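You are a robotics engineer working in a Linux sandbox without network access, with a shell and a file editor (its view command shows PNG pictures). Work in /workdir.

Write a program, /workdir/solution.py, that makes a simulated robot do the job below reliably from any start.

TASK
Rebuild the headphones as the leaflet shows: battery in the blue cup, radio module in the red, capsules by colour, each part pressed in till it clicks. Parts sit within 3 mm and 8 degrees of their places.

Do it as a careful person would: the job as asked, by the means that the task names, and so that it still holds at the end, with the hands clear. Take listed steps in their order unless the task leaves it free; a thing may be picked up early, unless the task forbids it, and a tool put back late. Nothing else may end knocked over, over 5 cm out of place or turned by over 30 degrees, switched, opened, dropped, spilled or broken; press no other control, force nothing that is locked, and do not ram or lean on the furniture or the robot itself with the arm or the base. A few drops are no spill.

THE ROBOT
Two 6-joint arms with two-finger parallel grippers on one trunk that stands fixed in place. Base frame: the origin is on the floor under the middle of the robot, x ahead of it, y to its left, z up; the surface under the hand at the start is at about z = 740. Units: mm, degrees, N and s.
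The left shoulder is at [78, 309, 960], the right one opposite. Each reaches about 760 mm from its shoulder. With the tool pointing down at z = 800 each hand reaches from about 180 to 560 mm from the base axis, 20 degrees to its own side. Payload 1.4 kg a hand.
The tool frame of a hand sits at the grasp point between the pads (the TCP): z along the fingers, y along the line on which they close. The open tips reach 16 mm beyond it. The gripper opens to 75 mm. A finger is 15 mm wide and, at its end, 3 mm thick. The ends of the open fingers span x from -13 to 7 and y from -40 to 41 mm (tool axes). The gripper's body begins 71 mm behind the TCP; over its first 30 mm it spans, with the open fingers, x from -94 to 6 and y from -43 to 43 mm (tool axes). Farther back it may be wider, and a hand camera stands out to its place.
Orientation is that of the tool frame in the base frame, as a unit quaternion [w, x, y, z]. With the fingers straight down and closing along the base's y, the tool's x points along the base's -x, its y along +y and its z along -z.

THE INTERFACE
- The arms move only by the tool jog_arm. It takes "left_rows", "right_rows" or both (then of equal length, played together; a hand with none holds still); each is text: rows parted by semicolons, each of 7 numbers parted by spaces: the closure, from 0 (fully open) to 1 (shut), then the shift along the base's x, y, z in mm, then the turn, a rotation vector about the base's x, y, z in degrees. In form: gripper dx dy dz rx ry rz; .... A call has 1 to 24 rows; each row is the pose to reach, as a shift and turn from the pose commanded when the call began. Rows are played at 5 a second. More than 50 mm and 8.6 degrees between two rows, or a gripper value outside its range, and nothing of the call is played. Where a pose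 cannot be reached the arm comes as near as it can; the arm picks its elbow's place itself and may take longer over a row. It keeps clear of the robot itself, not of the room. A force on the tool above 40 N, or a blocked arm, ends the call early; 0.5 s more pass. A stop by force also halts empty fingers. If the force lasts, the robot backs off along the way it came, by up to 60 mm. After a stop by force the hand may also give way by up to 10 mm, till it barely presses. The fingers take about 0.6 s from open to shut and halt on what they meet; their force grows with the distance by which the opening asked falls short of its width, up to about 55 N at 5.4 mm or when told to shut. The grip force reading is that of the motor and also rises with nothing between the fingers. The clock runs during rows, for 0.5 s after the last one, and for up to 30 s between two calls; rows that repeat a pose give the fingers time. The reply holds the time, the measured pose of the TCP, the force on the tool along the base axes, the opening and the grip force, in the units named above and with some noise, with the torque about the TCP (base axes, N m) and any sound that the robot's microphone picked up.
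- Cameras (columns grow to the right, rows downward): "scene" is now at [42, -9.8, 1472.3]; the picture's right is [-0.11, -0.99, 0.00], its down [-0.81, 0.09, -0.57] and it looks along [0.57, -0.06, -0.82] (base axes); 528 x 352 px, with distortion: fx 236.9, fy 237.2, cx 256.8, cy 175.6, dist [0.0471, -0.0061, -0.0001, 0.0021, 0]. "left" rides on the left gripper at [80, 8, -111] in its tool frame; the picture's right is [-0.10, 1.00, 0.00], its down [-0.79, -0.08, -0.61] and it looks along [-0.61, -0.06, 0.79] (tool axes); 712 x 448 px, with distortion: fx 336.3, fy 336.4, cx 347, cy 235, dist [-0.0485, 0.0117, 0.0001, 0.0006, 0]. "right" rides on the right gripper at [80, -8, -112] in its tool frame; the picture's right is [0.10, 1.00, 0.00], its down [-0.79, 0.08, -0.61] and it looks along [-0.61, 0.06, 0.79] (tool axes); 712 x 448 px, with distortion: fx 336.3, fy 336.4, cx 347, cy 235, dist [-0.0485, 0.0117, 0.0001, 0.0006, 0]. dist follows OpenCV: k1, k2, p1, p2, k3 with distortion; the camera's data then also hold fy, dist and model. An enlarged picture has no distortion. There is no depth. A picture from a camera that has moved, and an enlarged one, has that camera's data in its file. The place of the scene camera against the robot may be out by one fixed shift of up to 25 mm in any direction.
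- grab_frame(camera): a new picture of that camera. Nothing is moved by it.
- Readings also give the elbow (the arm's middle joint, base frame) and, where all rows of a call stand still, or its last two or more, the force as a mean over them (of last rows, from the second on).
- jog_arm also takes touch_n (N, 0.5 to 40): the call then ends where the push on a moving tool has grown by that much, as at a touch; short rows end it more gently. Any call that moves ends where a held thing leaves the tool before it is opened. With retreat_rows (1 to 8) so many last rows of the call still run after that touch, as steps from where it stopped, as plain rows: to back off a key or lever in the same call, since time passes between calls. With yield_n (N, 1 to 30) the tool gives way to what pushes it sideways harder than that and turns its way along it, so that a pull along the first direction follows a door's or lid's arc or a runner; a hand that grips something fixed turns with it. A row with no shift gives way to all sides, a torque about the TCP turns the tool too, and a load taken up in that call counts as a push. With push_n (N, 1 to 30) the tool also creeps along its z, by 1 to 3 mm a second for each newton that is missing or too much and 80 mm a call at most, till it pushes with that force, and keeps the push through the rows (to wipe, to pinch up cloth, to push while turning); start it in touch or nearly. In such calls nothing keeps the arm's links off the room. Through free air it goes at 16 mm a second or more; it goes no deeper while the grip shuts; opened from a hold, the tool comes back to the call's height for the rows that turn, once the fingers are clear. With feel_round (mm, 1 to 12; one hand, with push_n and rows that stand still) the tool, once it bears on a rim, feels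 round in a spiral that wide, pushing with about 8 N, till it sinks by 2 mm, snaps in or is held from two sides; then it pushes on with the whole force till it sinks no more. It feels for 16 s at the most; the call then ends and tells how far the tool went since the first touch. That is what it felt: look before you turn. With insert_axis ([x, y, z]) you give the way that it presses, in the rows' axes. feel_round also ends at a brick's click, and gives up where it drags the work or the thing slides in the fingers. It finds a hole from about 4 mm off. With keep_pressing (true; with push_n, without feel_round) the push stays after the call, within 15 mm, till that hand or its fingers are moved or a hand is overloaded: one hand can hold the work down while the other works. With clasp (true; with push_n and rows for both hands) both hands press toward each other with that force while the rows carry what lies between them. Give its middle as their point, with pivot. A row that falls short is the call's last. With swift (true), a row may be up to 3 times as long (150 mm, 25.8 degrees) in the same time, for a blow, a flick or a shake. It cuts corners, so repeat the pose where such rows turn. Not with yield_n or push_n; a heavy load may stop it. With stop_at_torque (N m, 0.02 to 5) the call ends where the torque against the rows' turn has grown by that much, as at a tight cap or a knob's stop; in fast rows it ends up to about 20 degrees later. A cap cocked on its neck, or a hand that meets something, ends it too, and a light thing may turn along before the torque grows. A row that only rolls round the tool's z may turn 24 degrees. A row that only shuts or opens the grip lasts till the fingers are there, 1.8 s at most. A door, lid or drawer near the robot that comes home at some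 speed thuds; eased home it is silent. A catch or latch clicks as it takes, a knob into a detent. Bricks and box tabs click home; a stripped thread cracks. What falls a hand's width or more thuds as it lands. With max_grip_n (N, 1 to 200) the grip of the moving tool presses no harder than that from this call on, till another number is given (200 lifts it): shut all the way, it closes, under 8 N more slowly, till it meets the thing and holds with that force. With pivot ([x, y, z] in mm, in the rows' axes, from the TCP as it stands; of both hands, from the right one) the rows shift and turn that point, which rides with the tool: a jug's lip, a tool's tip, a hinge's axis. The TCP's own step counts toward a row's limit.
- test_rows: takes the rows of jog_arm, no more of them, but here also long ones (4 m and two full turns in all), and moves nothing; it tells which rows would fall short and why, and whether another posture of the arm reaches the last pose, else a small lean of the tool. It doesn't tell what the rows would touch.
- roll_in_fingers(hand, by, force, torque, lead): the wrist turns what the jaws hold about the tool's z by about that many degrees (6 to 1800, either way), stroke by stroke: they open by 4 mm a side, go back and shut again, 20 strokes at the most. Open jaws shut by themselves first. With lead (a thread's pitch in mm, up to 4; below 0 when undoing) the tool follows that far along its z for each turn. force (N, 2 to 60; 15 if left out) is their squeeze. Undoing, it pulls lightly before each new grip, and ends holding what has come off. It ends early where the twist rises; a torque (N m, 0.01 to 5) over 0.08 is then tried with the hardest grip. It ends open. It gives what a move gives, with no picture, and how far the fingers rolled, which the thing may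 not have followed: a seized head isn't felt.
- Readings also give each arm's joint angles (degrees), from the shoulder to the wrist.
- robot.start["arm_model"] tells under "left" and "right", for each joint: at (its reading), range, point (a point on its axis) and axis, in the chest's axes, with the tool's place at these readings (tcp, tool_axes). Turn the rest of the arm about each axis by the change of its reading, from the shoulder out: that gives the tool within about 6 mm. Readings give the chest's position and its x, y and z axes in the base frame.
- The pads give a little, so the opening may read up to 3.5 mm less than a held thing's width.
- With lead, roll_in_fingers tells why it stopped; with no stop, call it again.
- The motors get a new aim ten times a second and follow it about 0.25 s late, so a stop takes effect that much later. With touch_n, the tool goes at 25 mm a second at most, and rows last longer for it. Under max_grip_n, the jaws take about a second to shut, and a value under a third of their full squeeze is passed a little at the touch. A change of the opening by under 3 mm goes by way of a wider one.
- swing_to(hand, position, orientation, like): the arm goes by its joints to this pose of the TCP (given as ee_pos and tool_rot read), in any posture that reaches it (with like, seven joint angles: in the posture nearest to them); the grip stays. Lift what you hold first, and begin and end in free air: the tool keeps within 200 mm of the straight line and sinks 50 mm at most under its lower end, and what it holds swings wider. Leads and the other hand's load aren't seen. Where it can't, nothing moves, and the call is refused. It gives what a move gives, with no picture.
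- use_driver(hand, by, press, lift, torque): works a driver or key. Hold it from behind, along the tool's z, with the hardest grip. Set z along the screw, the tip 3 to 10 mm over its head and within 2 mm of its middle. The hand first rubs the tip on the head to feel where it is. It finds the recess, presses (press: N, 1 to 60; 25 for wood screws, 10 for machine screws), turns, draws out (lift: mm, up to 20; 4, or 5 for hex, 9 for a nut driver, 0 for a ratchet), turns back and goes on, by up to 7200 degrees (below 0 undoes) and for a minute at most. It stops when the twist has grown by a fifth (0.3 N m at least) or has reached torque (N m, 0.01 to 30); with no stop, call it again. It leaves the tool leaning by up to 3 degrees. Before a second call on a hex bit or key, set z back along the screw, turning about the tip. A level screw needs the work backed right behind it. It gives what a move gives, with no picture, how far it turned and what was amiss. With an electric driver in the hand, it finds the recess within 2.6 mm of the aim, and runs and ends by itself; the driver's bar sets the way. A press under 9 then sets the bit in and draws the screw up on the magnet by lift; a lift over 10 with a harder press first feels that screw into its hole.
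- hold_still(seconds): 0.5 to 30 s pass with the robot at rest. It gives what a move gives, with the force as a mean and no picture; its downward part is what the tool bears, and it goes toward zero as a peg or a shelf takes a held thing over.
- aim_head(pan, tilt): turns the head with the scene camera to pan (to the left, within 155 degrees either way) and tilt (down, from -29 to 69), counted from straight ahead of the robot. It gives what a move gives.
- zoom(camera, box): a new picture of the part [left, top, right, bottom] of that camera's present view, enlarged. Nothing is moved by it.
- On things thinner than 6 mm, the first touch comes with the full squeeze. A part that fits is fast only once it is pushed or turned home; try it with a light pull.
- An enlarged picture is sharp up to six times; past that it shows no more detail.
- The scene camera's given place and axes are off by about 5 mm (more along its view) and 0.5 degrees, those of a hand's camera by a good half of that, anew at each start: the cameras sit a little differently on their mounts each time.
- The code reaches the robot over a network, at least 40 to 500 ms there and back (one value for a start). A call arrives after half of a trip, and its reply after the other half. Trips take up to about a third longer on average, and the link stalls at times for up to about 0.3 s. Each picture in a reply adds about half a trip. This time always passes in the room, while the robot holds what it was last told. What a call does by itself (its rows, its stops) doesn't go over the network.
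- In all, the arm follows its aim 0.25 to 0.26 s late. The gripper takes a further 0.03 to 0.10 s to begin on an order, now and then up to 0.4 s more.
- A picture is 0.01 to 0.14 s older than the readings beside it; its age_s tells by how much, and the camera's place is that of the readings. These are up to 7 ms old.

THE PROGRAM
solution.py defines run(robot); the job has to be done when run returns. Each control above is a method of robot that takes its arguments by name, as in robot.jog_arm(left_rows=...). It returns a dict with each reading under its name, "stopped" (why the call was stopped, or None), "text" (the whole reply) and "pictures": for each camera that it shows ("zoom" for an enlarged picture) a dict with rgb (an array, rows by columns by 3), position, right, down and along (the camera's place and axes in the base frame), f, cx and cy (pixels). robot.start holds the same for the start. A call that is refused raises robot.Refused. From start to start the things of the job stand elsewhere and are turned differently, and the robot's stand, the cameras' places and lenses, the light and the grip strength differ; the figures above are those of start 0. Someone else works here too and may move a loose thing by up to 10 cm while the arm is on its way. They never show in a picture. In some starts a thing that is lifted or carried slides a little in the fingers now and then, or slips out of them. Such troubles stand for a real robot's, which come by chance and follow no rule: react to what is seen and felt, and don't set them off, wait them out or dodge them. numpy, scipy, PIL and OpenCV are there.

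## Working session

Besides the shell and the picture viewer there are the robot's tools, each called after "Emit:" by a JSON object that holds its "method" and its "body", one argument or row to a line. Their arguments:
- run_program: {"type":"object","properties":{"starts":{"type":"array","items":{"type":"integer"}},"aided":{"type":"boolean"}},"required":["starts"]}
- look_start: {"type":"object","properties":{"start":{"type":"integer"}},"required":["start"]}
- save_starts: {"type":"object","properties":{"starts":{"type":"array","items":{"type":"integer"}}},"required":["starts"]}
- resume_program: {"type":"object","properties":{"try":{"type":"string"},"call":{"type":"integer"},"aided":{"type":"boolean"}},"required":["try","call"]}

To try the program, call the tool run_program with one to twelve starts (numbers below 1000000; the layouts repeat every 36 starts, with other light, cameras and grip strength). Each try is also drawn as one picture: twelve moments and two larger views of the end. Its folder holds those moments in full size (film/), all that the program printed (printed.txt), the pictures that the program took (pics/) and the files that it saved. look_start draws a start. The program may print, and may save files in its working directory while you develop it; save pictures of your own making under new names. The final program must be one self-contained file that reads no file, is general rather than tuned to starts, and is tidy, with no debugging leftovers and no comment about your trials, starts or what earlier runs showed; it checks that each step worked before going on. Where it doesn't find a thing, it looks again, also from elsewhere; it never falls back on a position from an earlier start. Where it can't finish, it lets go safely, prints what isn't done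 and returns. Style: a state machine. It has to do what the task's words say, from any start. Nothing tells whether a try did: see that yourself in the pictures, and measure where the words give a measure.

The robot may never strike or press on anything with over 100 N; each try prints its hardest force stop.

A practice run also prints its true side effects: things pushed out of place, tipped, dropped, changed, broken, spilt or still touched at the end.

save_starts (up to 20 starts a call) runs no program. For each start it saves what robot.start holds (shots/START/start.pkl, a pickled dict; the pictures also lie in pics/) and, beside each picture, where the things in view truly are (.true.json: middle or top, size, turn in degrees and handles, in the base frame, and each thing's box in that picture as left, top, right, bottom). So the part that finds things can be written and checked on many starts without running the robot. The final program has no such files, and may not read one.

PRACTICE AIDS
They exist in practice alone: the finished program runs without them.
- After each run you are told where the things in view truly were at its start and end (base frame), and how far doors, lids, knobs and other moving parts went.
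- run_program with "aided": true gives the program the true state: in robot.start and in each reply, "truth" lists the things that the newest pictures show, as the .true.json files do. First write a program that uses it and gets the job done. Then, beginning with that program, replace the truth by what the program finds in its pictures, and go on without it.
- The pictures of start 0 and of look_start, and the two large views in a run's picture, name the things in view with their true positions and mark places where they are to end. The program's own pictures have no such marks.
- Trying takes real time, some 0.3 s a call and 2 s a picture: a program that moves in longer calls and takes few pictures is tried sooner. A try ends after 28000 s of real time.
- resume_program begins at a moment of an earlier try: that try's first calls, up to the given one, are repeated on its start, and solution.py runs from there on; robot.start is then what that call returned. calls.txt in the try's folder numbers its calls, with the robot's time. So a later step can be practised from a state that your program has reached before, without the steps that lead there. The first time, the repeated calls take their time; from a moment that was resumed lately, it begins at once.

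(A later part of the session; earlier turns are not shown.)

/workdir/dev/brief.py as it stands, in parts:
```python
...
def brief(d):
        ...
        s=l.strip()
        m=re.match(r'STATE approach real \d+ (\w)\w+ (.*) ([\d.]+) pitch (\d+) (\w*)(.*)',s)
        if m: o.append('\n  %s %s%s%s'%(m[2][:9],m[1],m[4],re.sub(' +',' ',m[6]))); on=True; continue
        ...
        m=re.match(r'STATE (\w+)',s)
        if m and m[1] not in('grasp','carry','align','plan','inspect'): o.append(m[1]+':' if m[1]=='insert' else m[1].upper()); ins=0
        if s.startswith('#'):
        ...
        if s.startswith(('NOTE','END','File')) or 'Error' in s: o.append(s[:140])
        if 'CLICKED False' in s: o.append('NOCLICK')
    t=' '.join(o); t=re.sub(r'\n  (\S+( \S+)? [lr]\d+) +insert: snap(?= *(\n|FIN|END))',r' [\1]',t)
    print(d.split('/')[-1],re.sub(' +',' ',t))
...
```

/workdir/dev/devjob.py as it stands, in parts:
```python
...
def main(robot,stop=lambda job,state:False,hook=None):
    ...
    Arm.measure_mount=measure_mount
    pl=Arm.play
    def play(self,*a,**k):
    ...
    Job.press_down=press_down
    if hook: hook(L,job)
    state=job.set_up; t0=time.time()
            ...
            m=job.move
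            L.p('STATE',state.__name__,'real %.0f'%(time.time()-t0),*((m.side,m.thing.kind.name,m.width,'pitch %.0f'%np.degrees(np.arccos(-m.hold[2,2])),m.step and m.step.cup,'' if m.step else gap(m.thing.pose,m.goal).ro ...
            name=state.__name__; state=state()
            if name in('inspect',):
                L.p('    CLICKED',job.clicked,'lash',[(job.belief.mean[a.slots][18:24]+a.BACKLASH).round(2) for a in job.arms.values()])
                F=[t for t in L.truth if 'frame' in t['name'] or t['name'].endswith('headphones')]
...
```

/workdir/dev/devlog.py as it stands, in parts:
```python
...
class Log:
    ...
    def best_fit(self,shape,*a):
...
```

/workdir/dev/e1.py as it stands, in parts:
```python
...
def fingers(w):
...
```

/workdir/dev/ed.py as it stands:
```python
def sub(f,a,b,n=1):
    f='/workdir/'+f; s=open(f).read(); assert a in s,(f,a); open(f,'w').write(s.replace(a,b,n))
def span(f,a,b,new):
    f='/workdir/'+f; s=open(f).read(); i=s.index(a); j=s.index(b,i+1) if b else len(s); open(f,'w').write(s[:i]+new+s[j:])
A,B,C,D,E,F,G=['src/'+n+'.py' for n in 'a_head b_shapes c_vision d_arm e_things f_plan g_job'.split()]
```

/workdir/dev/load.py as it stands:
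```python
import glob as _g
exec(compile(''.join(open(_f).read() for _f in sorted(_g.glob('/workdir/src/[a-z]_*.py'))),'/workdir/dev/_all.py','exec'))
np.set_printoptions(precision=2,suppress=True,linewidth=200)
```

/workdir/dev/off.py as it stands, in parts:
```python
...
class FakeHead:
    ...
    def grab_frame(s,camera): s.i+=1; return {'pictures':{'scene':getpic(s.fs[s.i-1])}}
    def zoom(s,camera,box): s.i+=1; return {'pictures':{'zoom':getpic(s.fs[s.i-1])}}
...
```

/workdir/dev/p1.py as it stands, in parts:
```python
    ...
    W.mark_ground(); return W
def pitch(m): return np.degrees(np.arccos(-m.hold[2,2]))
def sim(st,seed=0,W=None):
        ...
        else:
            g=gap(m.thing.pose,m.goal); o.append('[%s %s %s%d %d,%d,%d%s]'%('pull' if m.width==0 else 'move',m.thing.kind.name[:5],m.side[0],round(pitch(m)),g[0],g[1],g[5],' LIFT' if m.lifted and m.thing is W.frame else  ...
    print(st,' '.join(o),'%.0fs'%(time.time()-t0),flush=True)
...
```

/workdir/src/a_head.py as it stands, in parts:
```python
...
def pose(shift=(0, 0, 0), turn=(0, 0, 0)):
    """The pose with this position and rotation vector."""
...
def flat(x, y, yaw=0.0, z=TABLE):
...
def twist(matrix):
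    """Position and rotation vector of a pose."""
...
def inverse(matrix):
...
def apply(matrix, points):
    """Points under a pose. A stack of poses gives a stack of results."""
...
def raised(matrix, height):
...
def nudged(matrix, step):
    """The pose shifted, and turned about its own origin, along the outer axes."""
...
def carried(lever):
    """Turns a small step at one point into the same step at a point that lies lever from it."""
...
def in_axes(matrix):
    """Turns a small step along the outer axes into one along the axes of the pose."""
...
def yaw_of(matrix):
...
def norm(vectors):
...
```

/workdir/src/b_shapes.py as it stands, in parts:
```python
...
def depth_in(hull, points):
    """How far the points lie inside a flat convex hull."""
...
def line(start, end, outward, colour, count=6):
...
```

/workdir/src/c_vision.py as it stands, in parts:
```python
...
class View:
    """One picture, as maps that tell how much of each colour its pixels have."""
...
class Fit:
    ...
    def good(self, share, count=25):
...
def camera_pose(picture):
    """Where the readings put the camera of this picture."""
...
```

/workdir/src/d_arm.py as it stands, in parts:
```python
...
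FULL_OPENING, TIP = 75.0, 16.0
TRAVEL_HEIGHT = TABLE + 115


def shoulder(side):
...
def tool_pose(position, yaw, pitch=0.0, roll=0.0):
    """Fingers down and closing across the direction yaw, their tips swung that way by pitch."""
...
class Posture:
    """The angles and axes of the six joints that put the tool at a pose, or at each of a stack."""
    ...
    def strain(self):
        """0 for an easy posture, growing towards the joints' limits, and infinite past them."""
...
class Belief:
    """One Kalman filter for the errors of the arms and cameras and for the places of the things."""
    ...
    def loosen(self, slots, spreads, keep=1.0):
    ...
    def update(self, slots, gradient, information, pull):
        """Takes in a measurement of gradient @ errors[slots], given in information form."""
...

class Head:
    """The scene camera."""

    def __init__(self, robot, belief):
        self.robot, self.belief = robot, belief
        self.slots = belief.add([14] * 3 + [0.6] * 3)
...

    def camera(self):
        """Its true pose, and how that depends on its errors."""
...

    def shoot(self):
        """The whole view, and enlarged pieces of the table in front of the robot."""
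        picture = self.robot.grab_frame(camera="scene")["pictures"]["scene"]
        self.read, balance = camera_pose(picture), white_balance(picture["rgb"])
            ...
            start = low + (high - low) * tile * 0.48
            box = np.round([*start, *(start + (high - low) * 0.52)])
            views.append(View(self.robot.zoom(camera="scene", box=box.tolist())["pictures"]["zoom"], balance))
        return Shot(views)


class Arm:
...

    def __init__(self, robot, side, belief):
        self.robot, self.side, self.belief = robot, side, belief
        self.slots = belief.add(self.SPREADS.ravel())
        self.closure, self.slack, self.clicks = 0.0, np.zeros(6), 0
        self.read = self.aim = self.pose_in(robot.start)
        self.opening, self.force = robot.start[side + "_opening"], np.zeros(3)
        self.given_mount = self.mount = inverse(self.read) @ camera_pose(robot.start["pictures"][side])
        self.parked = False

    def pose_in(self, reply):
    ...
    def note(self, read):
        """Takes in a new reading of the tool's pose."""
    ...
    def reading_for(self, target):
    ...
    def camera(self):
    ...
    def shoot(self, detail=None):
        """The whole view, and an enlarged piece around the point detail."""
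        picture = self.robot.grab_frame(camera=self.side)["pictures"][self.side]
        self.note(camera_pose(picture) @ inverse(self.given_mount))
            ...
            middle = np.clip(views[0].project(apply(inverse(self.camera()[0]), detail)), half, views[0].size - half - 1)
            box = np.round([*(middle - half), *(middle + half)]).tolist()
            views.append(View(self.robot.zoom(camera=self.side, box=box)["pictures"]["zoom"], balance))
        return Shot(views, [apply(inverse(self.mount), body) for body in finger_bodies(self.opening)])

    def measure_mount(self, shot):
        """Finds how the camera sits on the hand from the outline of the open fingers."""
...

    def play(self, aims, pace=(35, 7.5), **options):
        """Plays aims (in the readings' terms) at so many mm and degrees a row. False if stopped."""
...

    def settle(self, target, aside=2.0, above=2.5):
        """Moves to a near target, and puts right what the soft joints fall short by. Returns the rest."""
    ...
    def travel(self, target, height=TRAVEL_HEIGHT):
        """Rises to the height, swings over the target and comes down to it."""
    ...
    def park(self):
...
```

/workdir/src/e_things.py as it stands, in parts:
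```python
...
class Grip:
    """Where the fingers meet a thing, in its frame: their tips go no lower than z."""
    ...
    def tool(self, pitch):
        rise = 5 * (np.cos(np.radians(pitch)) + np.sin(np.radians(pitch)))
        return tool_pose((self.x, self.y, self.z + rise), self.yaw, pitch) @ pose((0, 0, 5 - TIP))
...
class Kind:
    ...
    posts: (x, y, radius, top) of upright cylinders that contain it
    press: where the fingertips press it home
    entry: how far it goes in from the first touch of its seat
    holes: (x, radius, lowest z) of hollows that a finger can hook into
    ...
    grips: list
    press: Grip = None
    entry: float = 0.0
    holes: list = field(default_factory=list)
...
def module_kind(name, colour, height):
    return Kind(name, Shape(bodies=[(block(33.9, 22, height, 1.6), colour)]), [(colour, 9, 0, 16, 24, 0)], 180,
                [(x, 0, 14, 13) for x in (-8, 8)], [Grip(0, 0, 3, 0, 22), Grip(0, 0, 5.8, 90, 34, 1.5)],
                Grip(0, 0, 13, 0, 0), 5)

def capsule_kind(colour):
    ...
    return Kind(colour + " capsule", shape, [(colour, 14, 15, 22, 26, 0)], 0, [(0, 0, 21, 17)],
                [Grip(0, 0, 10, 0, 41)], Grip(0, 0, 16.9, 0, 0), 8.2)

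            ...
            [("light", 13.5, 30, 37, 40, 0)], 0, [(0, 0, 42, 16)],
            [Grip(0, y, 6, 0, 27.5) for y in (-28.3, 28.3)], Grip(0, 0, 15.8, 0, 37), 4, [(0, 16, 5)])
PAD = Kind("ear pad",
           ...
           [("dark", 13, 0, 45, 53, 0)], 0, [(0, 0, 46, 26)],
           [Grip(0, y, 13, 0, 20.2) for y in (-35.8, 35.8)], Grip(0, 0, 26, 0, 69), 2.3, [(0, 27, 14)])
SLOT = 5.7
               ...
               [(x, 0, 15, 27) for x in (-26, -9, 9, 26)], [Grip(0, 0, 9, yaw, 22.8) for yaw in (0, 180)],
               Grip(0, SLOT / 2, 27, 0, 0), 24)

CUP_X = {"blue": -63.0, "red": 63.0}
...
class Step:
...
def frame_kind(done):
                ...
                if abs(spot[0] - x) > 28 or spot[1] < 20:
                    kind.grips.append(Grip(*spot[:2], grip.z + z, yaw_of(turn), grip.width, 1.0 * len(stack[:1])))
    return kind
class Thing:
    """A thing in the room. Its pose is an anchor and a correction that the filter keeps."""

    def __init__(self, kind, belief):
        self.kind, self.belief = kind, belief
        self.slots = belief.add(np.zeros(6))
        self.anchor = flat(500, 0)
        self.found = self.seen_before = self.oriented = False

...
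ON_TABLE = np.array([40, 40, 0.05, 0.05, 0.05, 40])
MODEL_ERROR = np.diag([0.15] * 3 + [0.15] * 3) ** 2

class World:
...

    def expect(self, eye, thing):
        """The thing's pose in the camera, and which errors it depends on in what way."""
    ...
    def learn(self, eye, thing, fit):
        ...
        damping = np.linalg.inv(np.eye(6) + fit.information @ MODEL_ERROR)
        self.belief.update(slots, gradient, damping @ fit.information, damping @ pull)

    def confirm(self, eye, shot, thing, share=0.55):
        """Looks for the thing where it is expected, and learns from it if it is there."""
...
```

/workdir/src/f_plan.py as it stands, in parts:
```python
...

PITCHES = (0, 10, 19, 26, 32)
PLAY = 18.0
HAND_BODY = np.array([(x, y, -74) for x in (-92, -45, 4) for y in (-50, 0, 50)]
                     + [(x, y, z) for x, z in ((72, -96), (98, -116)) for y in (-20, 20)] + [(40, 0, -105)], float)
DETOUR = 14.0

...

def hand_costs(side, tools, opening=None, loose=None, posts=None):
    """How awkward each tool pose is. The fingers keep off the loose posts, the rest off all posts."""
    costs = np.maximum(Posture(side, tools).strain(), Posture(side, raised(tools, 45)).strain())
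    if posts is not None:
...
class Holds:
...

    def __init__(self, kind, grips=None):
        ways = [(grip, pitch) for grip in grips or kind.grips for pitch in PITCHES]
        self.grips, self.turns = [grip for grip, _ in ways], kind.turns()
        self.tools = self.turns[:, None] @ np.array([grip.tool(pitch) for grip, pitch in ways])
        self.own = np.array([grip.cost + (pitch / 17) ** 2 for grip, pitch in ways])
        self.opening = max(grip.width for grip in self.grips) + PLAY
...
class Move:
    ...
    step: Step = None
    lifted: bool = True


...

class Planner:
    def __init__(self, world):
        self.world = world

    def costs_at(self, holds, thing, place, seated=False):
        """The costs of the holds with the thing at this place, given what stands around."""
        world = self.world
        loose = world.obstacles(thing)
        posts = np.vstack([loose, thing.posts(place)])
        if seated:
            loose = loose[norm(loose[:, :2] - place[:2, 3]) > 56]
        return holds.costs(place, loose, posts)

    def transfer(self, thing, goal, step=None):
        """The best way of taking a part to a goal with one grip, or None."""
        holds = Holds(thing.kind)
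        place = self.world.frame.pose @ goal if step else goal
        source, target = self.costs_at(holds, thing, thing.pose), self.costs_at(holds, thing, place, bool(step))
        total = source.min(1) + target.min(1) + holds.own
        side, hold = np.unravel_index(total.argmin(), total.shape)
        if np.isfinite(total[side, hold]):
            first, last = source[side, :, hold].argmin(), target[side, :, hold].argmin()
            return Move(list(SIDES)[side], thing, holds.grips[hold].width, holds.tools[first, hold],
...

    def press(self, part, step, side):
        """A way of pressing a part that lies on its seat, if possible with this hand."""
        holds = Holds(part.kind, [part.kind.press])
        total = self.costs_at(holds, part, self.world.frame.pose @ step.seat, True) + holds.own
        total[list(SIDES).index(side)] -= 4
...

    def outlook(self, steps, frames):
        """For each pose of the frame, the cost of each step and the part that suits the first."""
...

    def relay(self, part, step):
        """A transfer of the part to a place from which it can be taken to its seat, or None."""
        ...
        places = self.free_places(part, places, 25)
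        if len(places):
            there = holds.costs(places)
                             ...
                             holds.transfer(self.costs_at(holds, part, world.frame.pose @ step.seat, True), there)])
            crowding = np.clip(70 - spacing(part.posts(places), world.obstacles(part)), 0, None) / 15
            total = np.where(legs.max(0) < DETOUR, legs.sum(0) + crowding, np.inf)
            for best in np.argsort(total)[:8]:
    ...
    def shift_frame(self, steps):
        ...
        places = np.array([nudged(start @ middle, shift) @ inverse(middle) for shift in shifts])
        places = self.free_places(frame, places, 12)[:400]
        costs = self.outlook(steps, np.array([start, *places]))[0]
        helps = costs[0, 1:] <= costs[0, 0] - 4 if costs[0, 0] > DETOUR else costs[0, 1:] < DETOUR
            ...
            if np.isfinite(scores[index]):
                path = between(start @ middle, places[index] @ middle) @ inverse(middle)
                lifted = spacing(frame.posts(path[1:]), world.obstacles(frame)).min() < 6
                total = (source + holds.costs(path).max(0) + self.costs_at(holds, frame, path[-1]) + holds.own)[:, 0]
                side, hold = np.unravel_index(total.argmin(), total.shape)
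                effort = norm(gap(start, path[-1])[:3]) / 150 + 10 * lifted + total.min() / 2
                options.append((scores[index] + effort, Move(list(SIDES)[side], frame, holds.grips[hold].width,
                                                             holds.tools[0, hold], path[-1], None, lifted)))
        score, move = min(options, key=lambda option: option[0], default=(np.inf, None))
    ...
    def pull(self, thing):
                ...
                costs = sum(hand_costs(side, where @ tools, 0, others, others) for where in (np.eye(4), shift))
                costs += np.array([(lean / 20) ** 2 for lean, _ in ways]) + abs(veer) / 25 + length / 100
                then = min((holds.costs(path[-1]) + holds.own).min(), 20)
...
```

View /workdir/a.png

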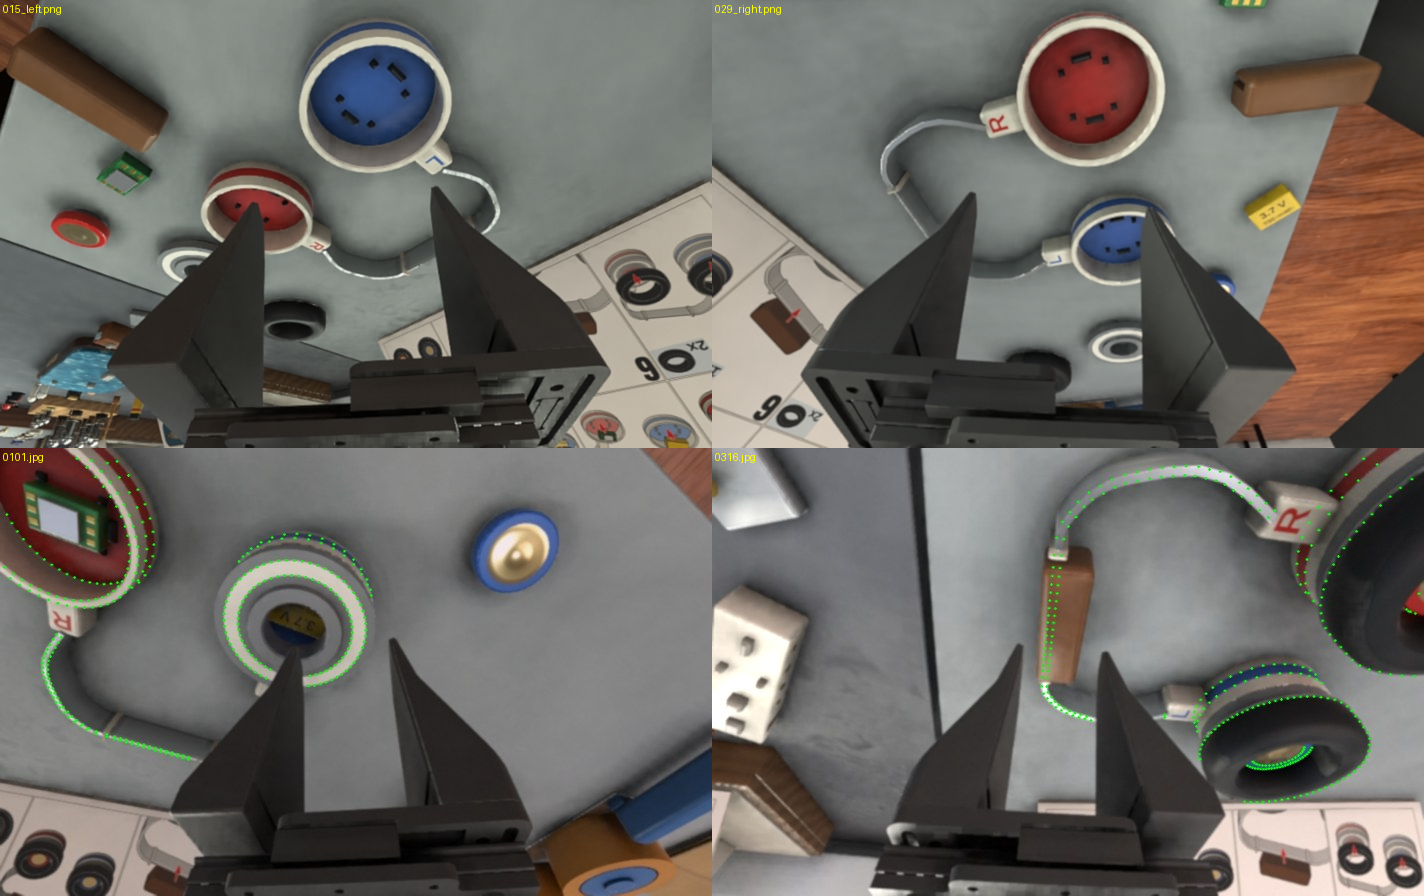

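```bash
cd /workdir/dev; cp -r ../src ../src_bak1; cat > p.py <<'E'
from ed import *
# ---- arm
sub(D,'''        self.closure, self.slack, self.clicks = 0.0, np.zeros(6), 0
''','''        self.closure, self.slack = 0.0, np.zeros(6)
''')
sub(D,'''class Head:
''','''class Link:
    """The robot, with a count of the catches that its microphone heard take, less those that gave."""

    def __init__(self, robot):
        self.robot, self.start, self.clicks = robot, robot.start, 0

    def call(self, control, **arguments):
        reply = getattr(self.robot, control)(**arguments)
        for sound in re.findall(r"snap|click|pop", reply["text"].partition("heard:")[2]):
            self.clicks += -1 if sound == "pop" else 1
        return reply

    def picture(self, camera):
        return self.call("grab_frame", camera=camera)["pictures"][camera]

    def enlarged(self, camera, low, high):
        return self.call("zoom", camera=camera, box=np.round([*low, *high]).tolist())["pictures"]["zoom"]


class Head:
''')
sub(D,'''    def __init__(self, robot, belief):
        self.robot, self.belief = robot, belief''','''    def __init__(self, link, belief):
        self.link, self.belief = link, belief''')
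sub(D,'self.robot.grab_frame(camera="scene")["pictures"]["scene"]','self.link.picture("scene")')
sub(D,'''            box = np.round([*start, *(start + (high - low) * 0.52)])
            views.append(View(self.robot.zoom(camera="scene", box=box.tolist())["pictures"]["zoom"], balance))
''','''            views.append(View(self.link.enlarged("scene", start, start + (high - low) * 0.52), balance))
''')
sub(D,'''    def __init__(self, robot, side, belief):
        self.robot, self.side, self.belief = robot, side, belief''','''    def __init__(self, link, side, belief):
        self.link, self.side, self.belief = link, side, belief''')
sub(D,'''self.pose_in(robot.start)
        self.opening, self.force = robot.start[side + "_opening"], np.zeros(3)
        self.given_mount = self.mount = inverse(self.read) @ camera_pose(robot.start["pictures"][side])''','''self.pose_in(link.start)
        self.opening = link.start[side + "_opening"]
        self.given_mount = self.mount = inverse(self.read) @ camera_pose(link.start["pictures"][side])''')
sub(D,'self.robot.grab_frame(camera=self.side)["pictures"][self.side]','self.link.picture(self.side)')
sub(D,'''            box = np.round([*(middle - half), *(middle + half)]).tolist()
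            views.append(View(self.robot.zoom(camera=self.side, box=box)["pictures"]["zoom"], balance))
''','''            views.append(View(self.link.enlarged(self.side, middle - half, middle + half), balance))
''')
span(D,'    def play(','    def settle(','''    def play(self, aims, pace=(35, 7.5)):
        """Plays aims (in the readings' terms) at so many mm and degrees a row. False if it falls short."""
        rows = []
        for start, end in zip([self.aim] + aims, aims):
            step = gap(start, end)
            count = int(max(norm(step[:3]) / pace[0], norm(step[3:]) / pace[1])) + 1
            rows += [nudged(start, step * (i + 1) / count) for i in range(count)]
        rows, later = rows[:MOST_ROWS], rows[MOST_ROWS:]
        text = ";".join(" ".join(f"{x:.3f}" for x in (self.closure, *gap(self.aim, row))) for row in rows)
        reply = self.link.call("jog_arm", **{self.side + "_rows": text})
        self.note(self.pose_in(reply))
        self.opening, self.parked = reply[self.side + "_opening"], False
        short = "out of reach" in reply["text"]
        self.aim = self.read if reply["stopped"] or short else rows[-1]
        miss = gap(self.aim, rows[-1])
        if reply["stopped"] or norm(miss[:3]) > 30 or norm(miss[3:]) > 10:
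            return False
        return self.play(later, pace) if later else not short

    @property
    def lag(self):
        """How far the tool stands above its aim. The soft joints press in proportion to it."""
        return self.read[2, 3] - self.aim[2, 3]

    def set_opening(self, opening):
        self.closure = float(np.clip(1 - opening / FULL_OPENING, 0, 1))
        self.play([self.aim] * 3)

    def shift(self, step, pace=2.5):
        """Moves the aim by a small step."""
        return self.play([nudged(self.aim, np.asarray(step, float))], (pace, pace / 3))

    def go(self, target, pace=8):
        """Moves in a straight line."""
        return self.play([self.reading_for(target)], (pace, pace / 3))

    def stir(self, radius):
        """Circles round the aim in a narrowing spiral, which also frees the joints from their friction."""
        turns = np.linspace(radius, 0, 18) * np.exp(1j * np.arange(18))
        return self.play([pose((turn.real, turn.imag, 0)) @ self.aim for turn in turns])

''')
sub(D,'TRAVEL_HEIGHT = TABLE + 115\n','TRAVEL_HEIGHT = TABLE + 115\nMOST_ROWS = 24\n')
# ---- things
sub(E,'    press: where the fingertips press it home\n','')
sub(E,'    press: Grip = None\n','')
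sub(E,''', 1.5)],
                Grip(0, 0, 13, 0, 0), 5)''',', 1.5)], 5)')
sub(E,'Grip(0, 0, 16.9, 0, 0), ','')
sub(E,'Grip(0, 0, 15.8, 0, 37), ','')
sub(E,'Grip(0, 0, 26, 0, 69), 2.3, [(0, 27, 14)]','2.3, [(0, 27, 10)]')
sub(E,''',
               Grip(0, SLOT / 2, 27, 0, 0), 24)''',', 24)')
sub(E,'1.0 * len(stack[:1])','4.0 if stack else 0.0')
sub(E,'''    """A thing in the room. Its pose is an anchor and a correction that the filter keeps."""''','''    """A thing in the room. Its pose is an anchor and a correction that the filter keeps.

    sighting: its pose in the camera, by the latest picture of it alone
    """''')
sub(E,'        self.anchor = flat(500, 0)\n','        self.anchor, self.sighting = flat(500, 0), None\n')
sub(E,'''        self.belief.update(slots, gradient, damping @ fit.information, damping @ pull)
''','''        self.belief.update(slots, gradient, damping @ fit.information, damping @ pull)
        thing.sighting = fit.pose
''')
sub(E,'''    def expect(self''','''    def part_from(self, step):
        """Takes a step back: its part lies loose on its seat."""
        self.done.remove(step)
        self.frame.kind = frame_kind(self.done)
        self.parts.append(Thing(step.kind, self.belief))
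        self.parts[-1].put(self.frame.pose @ step.seat, ON_SEAT)

    def expect(self''')
sub(E,'MODEL_ERROR =','ON_SEAT = np.array([2.0, 2.0, 1.5, 2.0, 2.0, 2.0])\nMODEL_ERROR =')
# ---- planner
sub(F,'''HAND_BODY = np.array([(x, y, -74) for x in (-92, -45, 4) for y in (-50, 0, 50)]
                     + [(x, y, z) for x, z in ((72, -96), (98, -116)) for y in (-20, 20)] + [(40, 0, -105)], float)
''','''HAND_CAMERA = [(x, y, z) for x, z in ((72, -96), (98, -116)) for y in (-20, 20)] + [(40, 0, -105)]
HAND_BODY = np.array([(x, y, -74) for x in (-92, -45, 4) for y in (-50, 0, 50)] + HAND_CAMERA, float)
HAND_ENVELOPE = np.array([(x, y, -45) for x in (-92, 4) for y in (-70, 70)] + HAND_CAMERA, float)
TRUNK_FRONT, TRUNK_TOP = 166.0, 880.0
''')
sub(F,'''def hand_costs(''','''def reach_costs(side, tools):
    """How hard each tool pose is to reach, infinite where the joints or the trunk forbid it."""
    envelope = apply(tools, HAND_ENVELOPE)
    clearance = np.maximum(envelope[..., 0] - TRUNK_FRONT, envelope[..., 2] - TRUNK_TOP).min(-1)
    return Posture(side, tools).strain() + np.where(clearance > 0, np.clip(2 - clearance / 10, 0, None), np.inf)


def hand_costs(''')
sub(F,'np.maximum(Posture(side, tools).strain(), Posture(side, raised(tools, 45)).strain())','np.maximum(reach_costs(side, tools), Posture(side, raised(tools, HOVER)).strain())')
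sub(F,'PLAY = 18.0\n','PLAY = 18.0\nHOVER = 45.0\n')
sub(F,'''    def __init__(self, kind, grips=None):
        ways = [(grip, pitch) for grip in grips or kind.grips for pitch in PITCHES]''','''    def __init__(self, kind):
        ways = list(product(kind.grips, PITCHES))''')
sub(F,'    lifted: bool = True\n','')
span(F,'class Planner:','    def transfer(self, thing','''class Planner:
    def __init__(self, world):
        self.world = world
        self.failures = {side: [] for side in SIDES}

    def penalties(self, side, tools):
        """Tool poses like one that has failed cost more, and are barred after a second failure."""
        count = np.zeros(tools.shape[:-2])
        for failed in self.failures[side]:
            alike = (tools[..., :3, :3] * failed[:3, :3]).sum((-1, -2)) > 1 + 2 * np.cos(np.radians(25))
            count += alike & (norm(tools[..., :3, 3] - failed[:3, 3]) < 25)
        return np.where(count < 2, 4 * count, np.inf)

    def costs_at(self, holds, thing, place):
        """The costs of the holds with the thing at this place, given what stands around."""
        loose = self.world.obstacles(thing)
        posts = np.vstack([loose, thing.posts(place)])
        if place[2, 3] > TABLE + 1:
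            loose = loose[norm(loose[:, :2] - place[:2, 3]) > 56]
        return holds.costs(place, loose, posts) + [self.penalties(side, place @ holds.tools) for side in SIDES]

''')
sub(F,'self.costs_at(holds, thing, place, bool(step))','self.costs_at(holds, thing, place)')
span(F,'    def press(','    def outlook(','')
sub(F,'world.frame.pose @ step.seat, True)','world.frame.pose @ step.seat)')
span(F,'    def relay(','        if len(places):','''    def spare_places(self, part):
        """Places on the table for a part, and how crowded each is."""
        world = self.world
        low, high = world.ground.min(0), world.ground.max(0)
        places = np.array([flat(*spot) for spot in world.random.uniform((*low, -180), (*high, 180), (600, 3))])
        places = self.free_places(part, places, 25)
        return places, np.clip(70 - spacing(part.posts(places), world.obstacles(part)), 0, None) / 15

    def lay_aside(self, move):
        """A move that sets the held part down, where it came from if that was on the table."""
        goal = level(move.thing.pose)
        places, crowding = self.spare_places(move.thing)
        if len(places) and spacing(move.thing.posts(goal), self.world.obstacles(move.thing)) < 5:
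            costs = hand_costs(move.side, places @ move.hold) + crowding + norm(places[:, :3, 3] - goal[:3, 3]) / 100
            goal = places[costs.argmin()]
        return Move(move.side, move.thing, move.width, move.hold, goal)

    def relay(self, part, step):
        """A transfer of the part to a place from which it can be taken to its seat, or None."""
        world, holds = self.world, Holds(part.kind)
        places, crowding = self.spare_places(part)
''')
sub(F,'''            crowding = np.clip(70 - spacing(part.posts(places), world.obstacles(part)), 0, None) / 15
''','')
sub(F,'''        places = self.free_places(frame, places, 12)[:400]
''','''        places = self.free_places(frame, places, 12)[:900]
        paths = np.array([between(start @ middle, place @ middle) @ inverse(middle) for place in places])
        paths = paths[spacing(frame.posts(paths[:, 1:]), world.obstacles(frame)).min(1) > 5][:400]
''')
sub(F,'np.array([start, *places]))[0]','np.array([start, *paths[:, -1]]))[0]')
span(F,'                path = between(start @ middle, places[index]','                total = ','                path = paths[index]\n')
sub(F,' + 10 * lifted','')
sub(F,', path[-1], None, lifted)',', path[-1])')
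sub(F,'''                costs += np.array([(lean''','''                costs += self.penalties(side, tools) + np.array([(lean''')
E
python3 p.py; cat > ../src/g_job.py <<'E'


# ---------------------------------------------------------------------------- the job

VANTAGE = pose((45, 0, -105))
GRIPPED = np.array([1.5, 0.7, 0.5, 0.7, 0.7, 1.5])
STAYED = np.array([0.2, 0.1, 0.1, 0.1, 0.2, 0.2])
SLID = np.array([6.0, 1.0, 4.0, 1.0, 10.0, 2.0])
TOUCHED = np.array([2.0, 2.0, 0, 0, 0, 1.5])
SET_DOWN = np.array([6, 6, 0.05, 0.05, 0.05, 6])
PLANS_PER_STEP, LOOKS_PER_GRIP, PRESSES_PER_GRIP = 16, 18, 3


class Job:
    """The state machine. Each state is a method that returns the next state, or None at the end."""

    def __init__(self, robot):
        self.link, self.belief = Link(robot), Belief()
        self.head = Head(self.link, self.belief)
        self.arms = {side: Arm(self.link, side, self.belief) for side in SIDES}
        self.world = World(self.belief)
        self.planner = Planner(self.world)
        self.steps = [step for stage in STAGES for step in stage]
        self.arm = self.move = self.held = self.target = None
        self.plans = self.looks = self.presses = self.clicks_before = 0
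        self.surveyed = False

    # ------------------------------------------------------------------------ helpers

    def use(self, side):
        """Makes one arm the working one, with the other out of the way."""
        for arm in self.arms.values():
            if arm.side != side:
                arm.park()
        self.arm = self.arms[side]

    def survey(self):
        for arm in self.arms.values():
            arm.park()
        self.world.survey(self.head, self.head.shoot())

    def view(self, point, sides=tuple(SIDES), yaws=None, turn=0, detail=None):
        """Takes a hand's picture of a point on the table, along one of the yaws or turn off the arm's line."""
        options = []
        for side in sides:
            line_of_arm = np.degrees(np.arctan2(*(point - shoulder(side))[1::-1]))
            for yaw, pitch, back in product(yaws or [line_of_arm + turn], (5, 15, 25), (0, 40, 80, 120)):
                tool = tool_pose(point, yaw, pitch) @ VANTAGE @ pose((back, 0, 0))
                tool[2, 3] = max(tool[2, 3], TABLE + 100)
                options.append((reach_costs(side, tool) + pitch / 25 + back / 40, side, tool))
        cost, side, tool = min(options, key=lambda option: option[0])
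        if not np.isfinite(cost):
            return None
        self.use(side)
        self.arm.closure = 0.0
        self.arm.travel(tool)
        return self.arm.shoot(detail)

    def missing(self):
        """The thing that the next step needs and that is not found, or None."""
        parts = [part for part in self.world.parts if part.kind is self.steps[0].kind]
        if not self.world.frame.found:
            return self.world.frame
        return None if any(part.found for part in parts) else parts[0]

    def see_held(self, shot, spreads=STAYED):
        """Checks how the part sits in the fingers, finds it anew if it slid, and hides what is behind it."""
        kind, expected = self.move.thing.kind, inverse(self.arm.mount) @ self.held
        axes = in_axes(self.held) @ carried(self.held[:3, 3] - (0, 0, TIP - 5))
        near, far = (axes @ np.diag(each ** 2) @ axes.T for each in (spreads, SLID))
        fit = shot.best_fit(kind.shape, [expected], 3 * spreads[0], expected, near)
        if not fit.good(0.7, 12):
            steps = self.world.random.multivariate_normal(np.zeros(6), far, 30)
            other = shot.best_fit(kind.shape, [expected @ pose(step[:3], step[3:]) for step in steps], 9, expected, far)
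            if other.score > fit.score + 0.15:
                fit = other
        if fit.good(0.5, 12):
            self.held = self.arm.mount @ fit.pose
            shot.covers.append(apply(fit.pose, kind.hull()))
        return fit.good(0.5, 12)

    def holding(self):
        return -5 < self.arm.opening - self.move.width < 4

    def clicked(self):
        return self.link.clicks > self.clicks_before

    def destination(self, frame):
        """The tool's pose that puts the held part at its goal, with the frame at this pose."""
        move = self.move
        goal = frame @ move.goal if move.step else move.goal
        if not move.thing.kind.period:
            goal = goal @ pose(turn=(0, 0, -yaw_of(inverse(move.hold @ self.held))))
        return goal @ inverse(self.held)

    def let_go(self):
        """Opens the fingers, still bearing down a little, and takes them straight up."""
        arm = self.arm
        if arm.lag > 14:
            arm.shift((0, 0, arm.lag - 12, 0, 0, 0), 8)
        arm.set_opening(max(arm.opening, self.move.width + PLAY))
        arm.go(raised(arm.tool, HOVER), 10)
        self.held = None

    def press_down(self):
        """Lowers the tool to its target, feels round if it is held up, and presses till the part clicks."""
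        arm, spirals = self.arm, [3.5, 5.0, 5.0, 6.5]
        self.belief.loosen(self.world.frame.slots, TOUCHED)
        for _ in range(40):
            rest = gap(arm.tool, self.target)
            if self.clicked() or arm.lag > 40:
                break
            if arm.lag > 10 and rest[2] < -0.5 and spirals:
                moved = arm.shift([*rest[:2], 0, 0, 0, 0]) and (self.clicked() or arm.stir(spirals.pop(0)))
            else:
                moved = arm.shift([*(0.6 * rest[:2] * (arm.lag < 6)), -max(2, arm.lag / 3), 0, 0, 0])
            if not moved:
                break

    # ------------------------------------------------------------------------ states: finding

    def set_up(self):
        """Finds the things with the scene camera."""
        for pan, tilt in ((0, 57), (20, 50), (-20, 50)):
            self.link.call("aim_head", pan=pan, tilt=tilt)
            self.survey()
            if self.world.frame.found:
                self.world.mark_ground()
                return self.calibrate
        return self.give_up

    def calibrate(self):
        """Each hand looks at the frame from three sides, which shows the errors of its arm."""
        world = self.world
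        for side in SIDES:
            measured = False
            for turn in (0, 45, -45):
                shot = self.view(apply(world.frame.pose, (0, 40, 15)), [side], turn=turn)
                if shot:
                    measured = measured or self.arm.measure_mount(shot)
                    world.confirm(self.arm, shot, world.frame)
                    world.glance(self.arm, shot, world.frame)
        return self.plan

    def plan(self):
        if not self.steps:
            return self.finish
        self.plans += 1
        if self.plans > PLANS_PER_STEP:
            return self.give_up
        if self.missing():
            return self.scan if self.surveyed else self.hunt
        if self.steps[0].kind is CUSHION and not self.world.parts[0].oriented:
            return self.find_slot
        self.move = self.planner.next_move(self.steps)
        return self.approach if self.move else self.hunt

    def hunt(self):
        """Looks over the whole table with the scene camera."""
        self.survey()
        self.surveyed = True
        return self.plan

    def scan(self):
        """Looks for the missing thing with the hands' cameras: where it was last, then all over the table."""
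        world, thing = self.world, self.missing()
        last = thing.pose[:2, 3]
        grid = np.array(list(product(range(280, 760, 130), range(-260, 261, 130))), float)
        grid = grid[depth_in(world.ground, grid) > -30]
        self.surveyed = False
        for spot, turn in [(last, 0), (last, 45)] + [(spot, 0) for spot in grid[np.argsort(norm(grid - last))]]:
            shot = self.view(np.append(spot, TABLE + 15), turn=turn)
            if shot and world.search(self.arm, shot, thing, spot, 130):
                break
        return self.plan

    def find_slot(self):
        """Looks at an end of the cushion to learn on which side its slot lies."""
        cushion = self.world.parts[0]
        middle, yaw = apply(cushion.pose, (0, 0, 13)), yaw_of(cushion.pose)
        shot = self.view(middle, yaws=[yaw + turn for turn in (0, 180, 20, -20, 160, -160)], detail=middle)
        if shot and self.world.look(self.arm, shot, cushion):
            self.world.orient(self.arm, shot, cushion)
        return self.plan

    # ------------------------------------------------------------------------ states: taking

    def approach(self):
        """Brings the open hand over the thing, and from there just over its top."""
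        move, thing = self.move, self.move.thing
        self.use(move.side)
        arm, planned = self.arm, thing.pose
        arm.closure = 1 - (move.width + PLAY) / FULL_OPENING
        arm.travel(raised(planned @ move.hold, HOVER))
        for low in (True, False):
            shot = arm.shoot()
            if not self.world.look(arm, shot, thing):
                return self.plan
            self.surveyed = False
            self.world.glance(arm, shot, thing)
            moved = gap(planned, thing.pose)
            if norm(moved[:2]) > 15 or abs(moved[5]) > 10:
                return self.plan
            if low:
                arm.go(raised(thing.pose @ move.hold, 23))
        return self.grasp

    def grasp(self):
        """Lowers the fingers round the thing, or into it, and shuts them."""
        arm, move = self.arm, self.move
        grip = move.thing.pose @ move.hold
        rest = arm.settle(grip)
        if norm(rest[:2]) < 4 and abs(rest[2]) < 5:
            arm.set_opening(0)
            if self.holding():
                self.held = inverse(move.hold)
                self.held[[0, 2], 3] = (inverse(arm.tool) @ move.thing.pose)[[0, 2], 3]
                self.looks, self.presses, self.clicks_before = 0, 0, self.link.clicks
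                return self.drag if move.thing is self.world.frame or not move.width else self.lift
        self.planner.failures[move.side].append(grip)
        self.let_go()
        return self.plan

    def drag(self):
        """Slides the thing over the table."""
        arm, move, world = self.arm, self.move, self.world
        middle = inverse(self.held) if not move.width else pose((0, 56, 0))
        middle = pose((0, 56, 0))
        path = between(move.thing.pose @ middle, move.goal @ middle) @ inverse(middle)
        touched = min(world.done, key=lambda step: norm(step.seat[:3, 3] - move.hold[:3, 3]), default=None)
        arm.play([arm.reading_for(raised(place @ move.hold, -2 if move.width else 0)) for place in path], (8, 2.5))
        move.thing.put(level(arm.tool @ self.held), SET_DOWN)
        self.let_go()
        if self.link.clicks < self.clicks_before and touched:
            world.part_from(touched)
            self.steps.insert(0, touched)
        return self.review

    def review(self):
        """Looks where the thing that was let go has come to lie."""
        self.world.look(self.arm, self.arm.shoot(), self.move.thing)
        return self.plan

    def lift(self):
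        """Lifts the part a little, and looks how it sits in the fingers."""
        self.move.thing.found = False
        self.arm.go(raised(self.arm.tool, 20), 6)
        if not self.holding():
            return self.recover
        return self.carry if self.see_held(self.arm.shoot(), GRIPPED) else self.put_back

    def carry(self):
        """Takes the part over its goal, just clear of the others."""
        height = self.world.obstacles()[:, 3].max(initial=TABLE + 26) + 16
        self.target = self.destination(self.world.frame.pose)
        above = raised(self.target, height - (self.target @ self.held)[2, 3])
        self.arm.travel(above, above[2, 3])
        if not self.holding():
            return self.recover
        return self.align if self.move.step else self.set_down

    # ------------------------------------------------------------------------ states: placing

    def align(self):
        """Brings the part just over its seat, as the hand's camera sees both."""
        arm, world, frame = self.arm, self.world, self.world.frame
        if not self.holding():
            return self.recover
        self.looks += 1
        shot = arm.shoot()
        if self.looks > LOOKS_PER_GRIP or not (self.see_held(shot) and world.look(arm, shot, frame)):
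            return self.put_back
        self.target = self.destination(arm.tool @ arm.mount @ frame.sighting)
        above = raised(self.target, self.move.thing.kind.entry + 5)
        rest = gap(arm.tool, above)
        if norm(rest[:2]) < 2.5 and abs(rest[2]) < 4 and norm(rest[3:]) < 1.5:
            return self.insert
        if norm(rest[:2]) > 15 or norm(rest[3:]) > 6:
            return self.carry if np.isfinite(reach_costs(arm.side, above)) else self.put_back
        if norm(rest[:2]) > 5:
            arm.shift(rest * (1, 1, 0, 1, 1, 1), 8)
        else:
            arm.settle(above, 1.5)
        return self.align

    def insert(self):
        """Presses the part in. If it does not click, it is lifted and aimed anew."""
        arm = self.arm
        self.press_down()
        self.presses += 1
        if self.clicked():
            self.let_go()
            return self.inspect
        if not self.holding():
            return self.recover
        arm.play([arm.read], (8, 3))
        arm.go(raised(self.target, self.move.thing.kind.entry + 8), 4)
        return self.align if self.presses < PRESSES_PER_GRIP else self.put_back

    def inspect(self):
        """Checks that the part has not come out again, and that it is not seen off its place."""
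        arm, world, part, frame = self.arm, self.world, self.move.thing, self.world.frame
        part.put(frame.pose @ self.move.goal, ON_SEAT)
        shot = arm.shoot()
        seen = world.confirm(arm, shot, part)
        shot.covers.append(apply(world.expect(arm, part)[0], part.kind.hull()))
        off = np.zeros(6)
        if world.confirm(arm, shot, frame) and seen:
            off = twist(inverse(frame.sighting @ self.move.goal) @ part.sighting)
        self.off = off
        if self.clicked() and norm(off[:3]) < 3 and norm(off[3:]) < 8:
            world.join(self.steps.pop(0), part)
            self.plans = 0
        return self.plan

    def put_back(self):
        """Gives up this grip, and lays the part on the table to take it anew."""
        if not self.holding():
            return self.recover
        self.planner.failures[self.move.side].append(self.destination(self.world.frame.pose))
        self.move = self.planner.lay_aside(self.move)
        return self.carry

    def set_down(self):
        arm = self.arm
        arm.go(raised(self.target, 8), 6)
        arm.settle(raised(self.target, -2))
        self.move.thing.put(level(arm.tool @ self.held), SET_DOWN)
        self.let_go()
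        return self.review

    def recover(self):
        """The part has left the fingers, and is looked for under the hand."""
        thing = self.move.thing
        thing.put(level(self.arm.tool @ self.held), ON_TABLE)
        thing.found = thing.oriented = False
        self.let_go()
        self.surveyed = True
        return self.plan

    # ------------------------------------------------------------------------ states: ending

    def finish(self):
        for arm in self.arms.values():
            arm.park()
        print("The headphones are rebuilt.")

    def give_up(self):
        for arm in self.arms.values():
            arm.park()
        print("Not done:", ", ".join(step.kind.name for step in self.steps))


def run(robot):
    job = Job(robot)
    state = job.set_up
    while state:
        state = state()
E
python3 - <<'E'
from ed import *
sub(G,"        middle = inverse(self.held) if not move.width else pose((0, 56, 0))\n","")
sub('dev/p1.py',"' LIFT' if m.lifted and m.thing is W.frame else ''","''")
E
python3 p1.py
```

```text
0 l0 r0 l0 r0 l0 r0 l0 r0 [move frame r19 -76,-114,61] r0 2s
1 r0 r0 l0 r0 l0 r0 l32 r0 [move frame r19 -42,-15,-60] r0 2s
2 r0 l32 l0 r0 r10 r0 l10 r0 r0 0s
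3 r19 [move frame r10 -107,18,-57] r19x l0 r0 l0 r0 l32 [pull ear p r38 -137,-26,0] r10 [move cushi r0 5,-64,58] l32 3s
4 l0 r0 l0 r0 l0 r0 l0 r0 [move cushi r0 57,-68,-60] l32 0s
5 FAILbattery 0s
6 r10 [move frame r0 -79,-33,-17] r19 l0 r0 l26 r19 l26 r26 r32 3s
7 r10 r0 l0 r0 l0 r0 l0 r26 [move frame r10 10,33,71] l10 2s
8 l19 r19 l0 r0 l19 r19 [pull ear p l30 -136,29,0] l10 [pull ear p r38 -138,-19,0] r0 [move frame l19 -6,63,90] l10 2s
9 r19 [move frame r10 -154,27,-55] r0 l0 r0 l0 r0 l26 r26 l19 3s
10 r10 r0 l0 r0 r19 r0 l32 r0 [move frame r0 6,-73,123] r0 2s
11 r19 r0 l26 r0 r26 r0 l26 r26 [move frame r26 -59,-49,-65] r0 2s
12 r0 l32 r0 l26 r19 r32 r0 l26 [move cushi r0 -30,-107,-154] r0 0s
13 l26x r26x l26 r0 l26 r26 [pull ear p l30 -138,20,0] l26 r32 [move frame l26 6,46,56] [move cushi r10 -51,-60,-97] l32 2s
14 r0 FAILradio module 0s
15 r10 r0 l0 r0 l0 r0 l0 r0 [move frame r19 -37,-28,-59] r0 2s
16 l32 l10 l32 l0 l32 l0 [move ear p r26 -270,60,-47] l32 l0 l26 0s
17 l10 r26 l0 r26 l0 r26 l0 r26 l0 0s
18 [move frame r26 -75,33,45] r0 r26x l0 r26 l0 r26 [pull ear p l30 -109,87,0] l0 [pull ear p r30 -139,-7,0] r26 l26 3s
19 r0 r0 l26 r0 r26 r19 l32 [pull ear p r50 -139,-8,0] r26 [move frame r10 -47,24,-105] r0 2s
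20 l10 r10 l0 r0 l0 r0 l32 r19 [move frame l0 -36,101,80] l10 2s
21 l32 r10 l0 r0 r19 r0 l26 r0 [move frame r10 -27,6,-105] r0 2s
22 l0 r0 l0 r0 l0 r0 l10 r0 [move frame r26 -1,-158,107] r10 2s
23 l0 r10 l0 r0 l0 r0 l0 r0 [move cushi r0 13,-150,71] l32 0s
```

```bash
cd /workdir/dev; python3 - <<'E'
from ed import *
sub(F,'166.0, 880.0','146.0, 862.0')
sub(F,'np.clip(2 - clearance / 10, 0, None)','np.clip(6 - clearance / 5, 0, None)')
sub(F,'PITCHES = (0, 10,','PITCHES = (-24, -12, 0, 10,')
sub(E,'np.cos(np.radians(pitch)) + np.sin(np.radians(pitch))','np.cos(np.radians(pitch)) + np.sin(np.radians(abs(pitch)))')
sub('dev/p1.py','def pitch(m): return np.degrees(np.arccos(-m.hold[2,2]))','def pitch(m): return np.degrees(np.arccos(-m.hold[2,2]))*(1 if m.hold[2,0]>=-1e-6 else -1)')
E
python3 p1.py
```

```text
0 l0 r0 l0 r0 l0 r0 l0 r0 [move frame r-19 -76,-114,61] r0 2s
1 r0 r0 l0 r0 l0 r0 l24 r0 [move frame r-19 -42,-15,-60] r0 2s
2 r0 r12 l0 r0 r-10 r0 l-10 r0 r0 0s
3 r-19 [move frame r-10 -107,18,-57] r-19x l0 r0 l0 r0 l-32 [pull ear p r38 -137,-26,0] r-10 [move cushi r0 5,-64,58] l-32 3s
4 l0 r0 l0 r0 l12 r0 l0 r0 [move cushi r0 57,-68,-60] l-32 0s
5 l12x r0 l0 r0 l0 r0 l0 r0 [move cushi r0 5,-213,86] l-32 0s
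6 r-10 [move frame r0 -79,-33,-17] r-19 l0 r0 l-26 r-19 l-26 r-26 r-32 3s
7 r-10 r0 l0 r0 l0 r0 l0 r12 [move frame r-10 10,33,71] l-10 2s
8 l-19 r-19 l0 r0 l-19 r-19 [pull ear p l30 -136,29,0] l-10 [pull ear p r38 -138,-19,0] r0 [move frame l-19 -6,63,90] l-10 2s
9 r-19 [move frame r-10 -154,27,-55] r0 l0 r0 l0 r0 l-26 r12 l-19 3s
10 r-10 r0 l0 r0 r-19 r0 l-32 r0 [move frame r0 6,-73,123] r0 2s
11 r-19 r0 l12 r0 r-26 r0 l-26 r12 [move frame r-26 -59,-49,-65] r0 2s
12 r0 l-32 r0 l-26 r-19 r-32 r0 l12 [move cushi r0 -30,-107,-154] r0 0s
13 l-26x r24 l12 r12 l-26 r-26 [pull ear p l30 -138,20,0] l12 r-32 [move frame l-26 6,46,56] [move cushi r-10 -51,-60,-97] l-32 2s
14 r0 r12 l0 r0 l0 r0 l0 r0 [move frame r-19 33,-126,83] r0 2s
15 r-10 r0 l0 r0 l0 r0 l0 r0 [move frame r-19 -37,-28,-59] r0 2s
16 l-32 l-10 l-32 l0 l-32 l0 [move ear p r12 -270,60,72] l-32 l0 l-26 0s
17 l-10 r-26 l0 r12 l0 r-26 l0 r12 l0 0s
18 [move frame r-26 -75,33,45] r0 r-26x l0 r-26 l0 r-26 [pull ear p l30 -109,87,0] l0 [pull ear p r30 -139,-7,0] r-26 l-26 3s
19 r0 r0 l12 r0 r-26 r-19 l-32 [pull ear p r50 -139,-8,0] r-26 [move frame r-10 -47,24,-105] r0 2s
20 l-10 r-10 l0 r0 l0 r0 l-32 r-19 [move frame l0 -36,101,80] l-10 2s
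21 l-32 r-10 l12 r0 r-19 r0 l-26 r0 [move frame r-10 -27,6,-105] r0 2s
22 l-10 r0 l0 r0 l0 r0 l-10 r0 [move frame r-26 -1,-158,107] r-10 2s
23 l0 r-10 l0 r0 l12 r12 l0 r0 [move cushi r12 13,-150,71] l-32 0s
```

```bash
cd /workdir/dev; python3 - <<'E'
from ed import *
sub(F,'grip.cost + (pitch / 17) ** 2 for','grip.cost + (pitch / 17) ** 2 + 3 * (pitch < 0) for')
sub('dev/p1.py','m.hold[2,0]>=-1e-6','m.hold[2,0]<=1e-6')
sub('dev/devjob.py',"'pitch %.0f'%np.degrees(np.arccos(-m.hold[2,2]))","'pitch %.0f'%(np.degrees(np.arccos(-m.hold[2,2]))*(1 if m.hold[2,0]<=1e-6 else -1))")
span('dev/devjob.py',"    pl=Arm.play","    if hook:",'''    pl=Arm.play; job.pressing=False
    def play(self,*a,**k):
        r=pl(self,*a,**k)
        if job.pressing: L.p('        rest',gap(self.tool,job.target).round(1),'lag',gap(self.aim,self.read)[:3].round(1))
        return r
    Arm.play=play
    pd=Job.press_down
    def press_down(self):
        job.pressing=True; pd(self); job.pressing=False
    Job.press_down=press_down
''')
sub('dev/devjob.py',"job.clicked,'lash',[(job.belief.mean[a.slots][18:24]+a.BACKLASH).round(2) for a in job.arms.values()])","job.clicked(),'off',job.off.round(1))")
sub('dev/brief.py',r"pitch (\d+)",r"pitch (-?\d+)")
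sub('dev/brief.py',"'grasp','carry',","'grasp','lift','review','carry',")
sub('dev/brief.py',"' n11 '","' n18 '")
sub('dev/brief.py',r"[lr]\d+)",r"[lr]-?\d+)")
sub('dev/brief.py',"        if 'CLICKED False'","""        if s.startswith('CLICKED'):
            c=[float(x) for x in re.search(r'\\[(.*?)\\]',s)[1].split()]
            if max(map(abs,c[:3]))>1.3 or max(map(abs,c[3:]))>3 or not any(c): o.append('off%s'%c)
        if 'out of reach' in s: o.append(n+'SHORT')
        if 'CLICKED False'""")
E
python3 p1.py | cut -c1-150 | grep -E "FAIL|[lr]-[0-9]"; cat > ../solution.py <<'E'
import sys; sys.path.insert(0,'/workdir/dev')
import devjob
def run(robot): devjob.main(robot)
E
```

```text
(no output)
```

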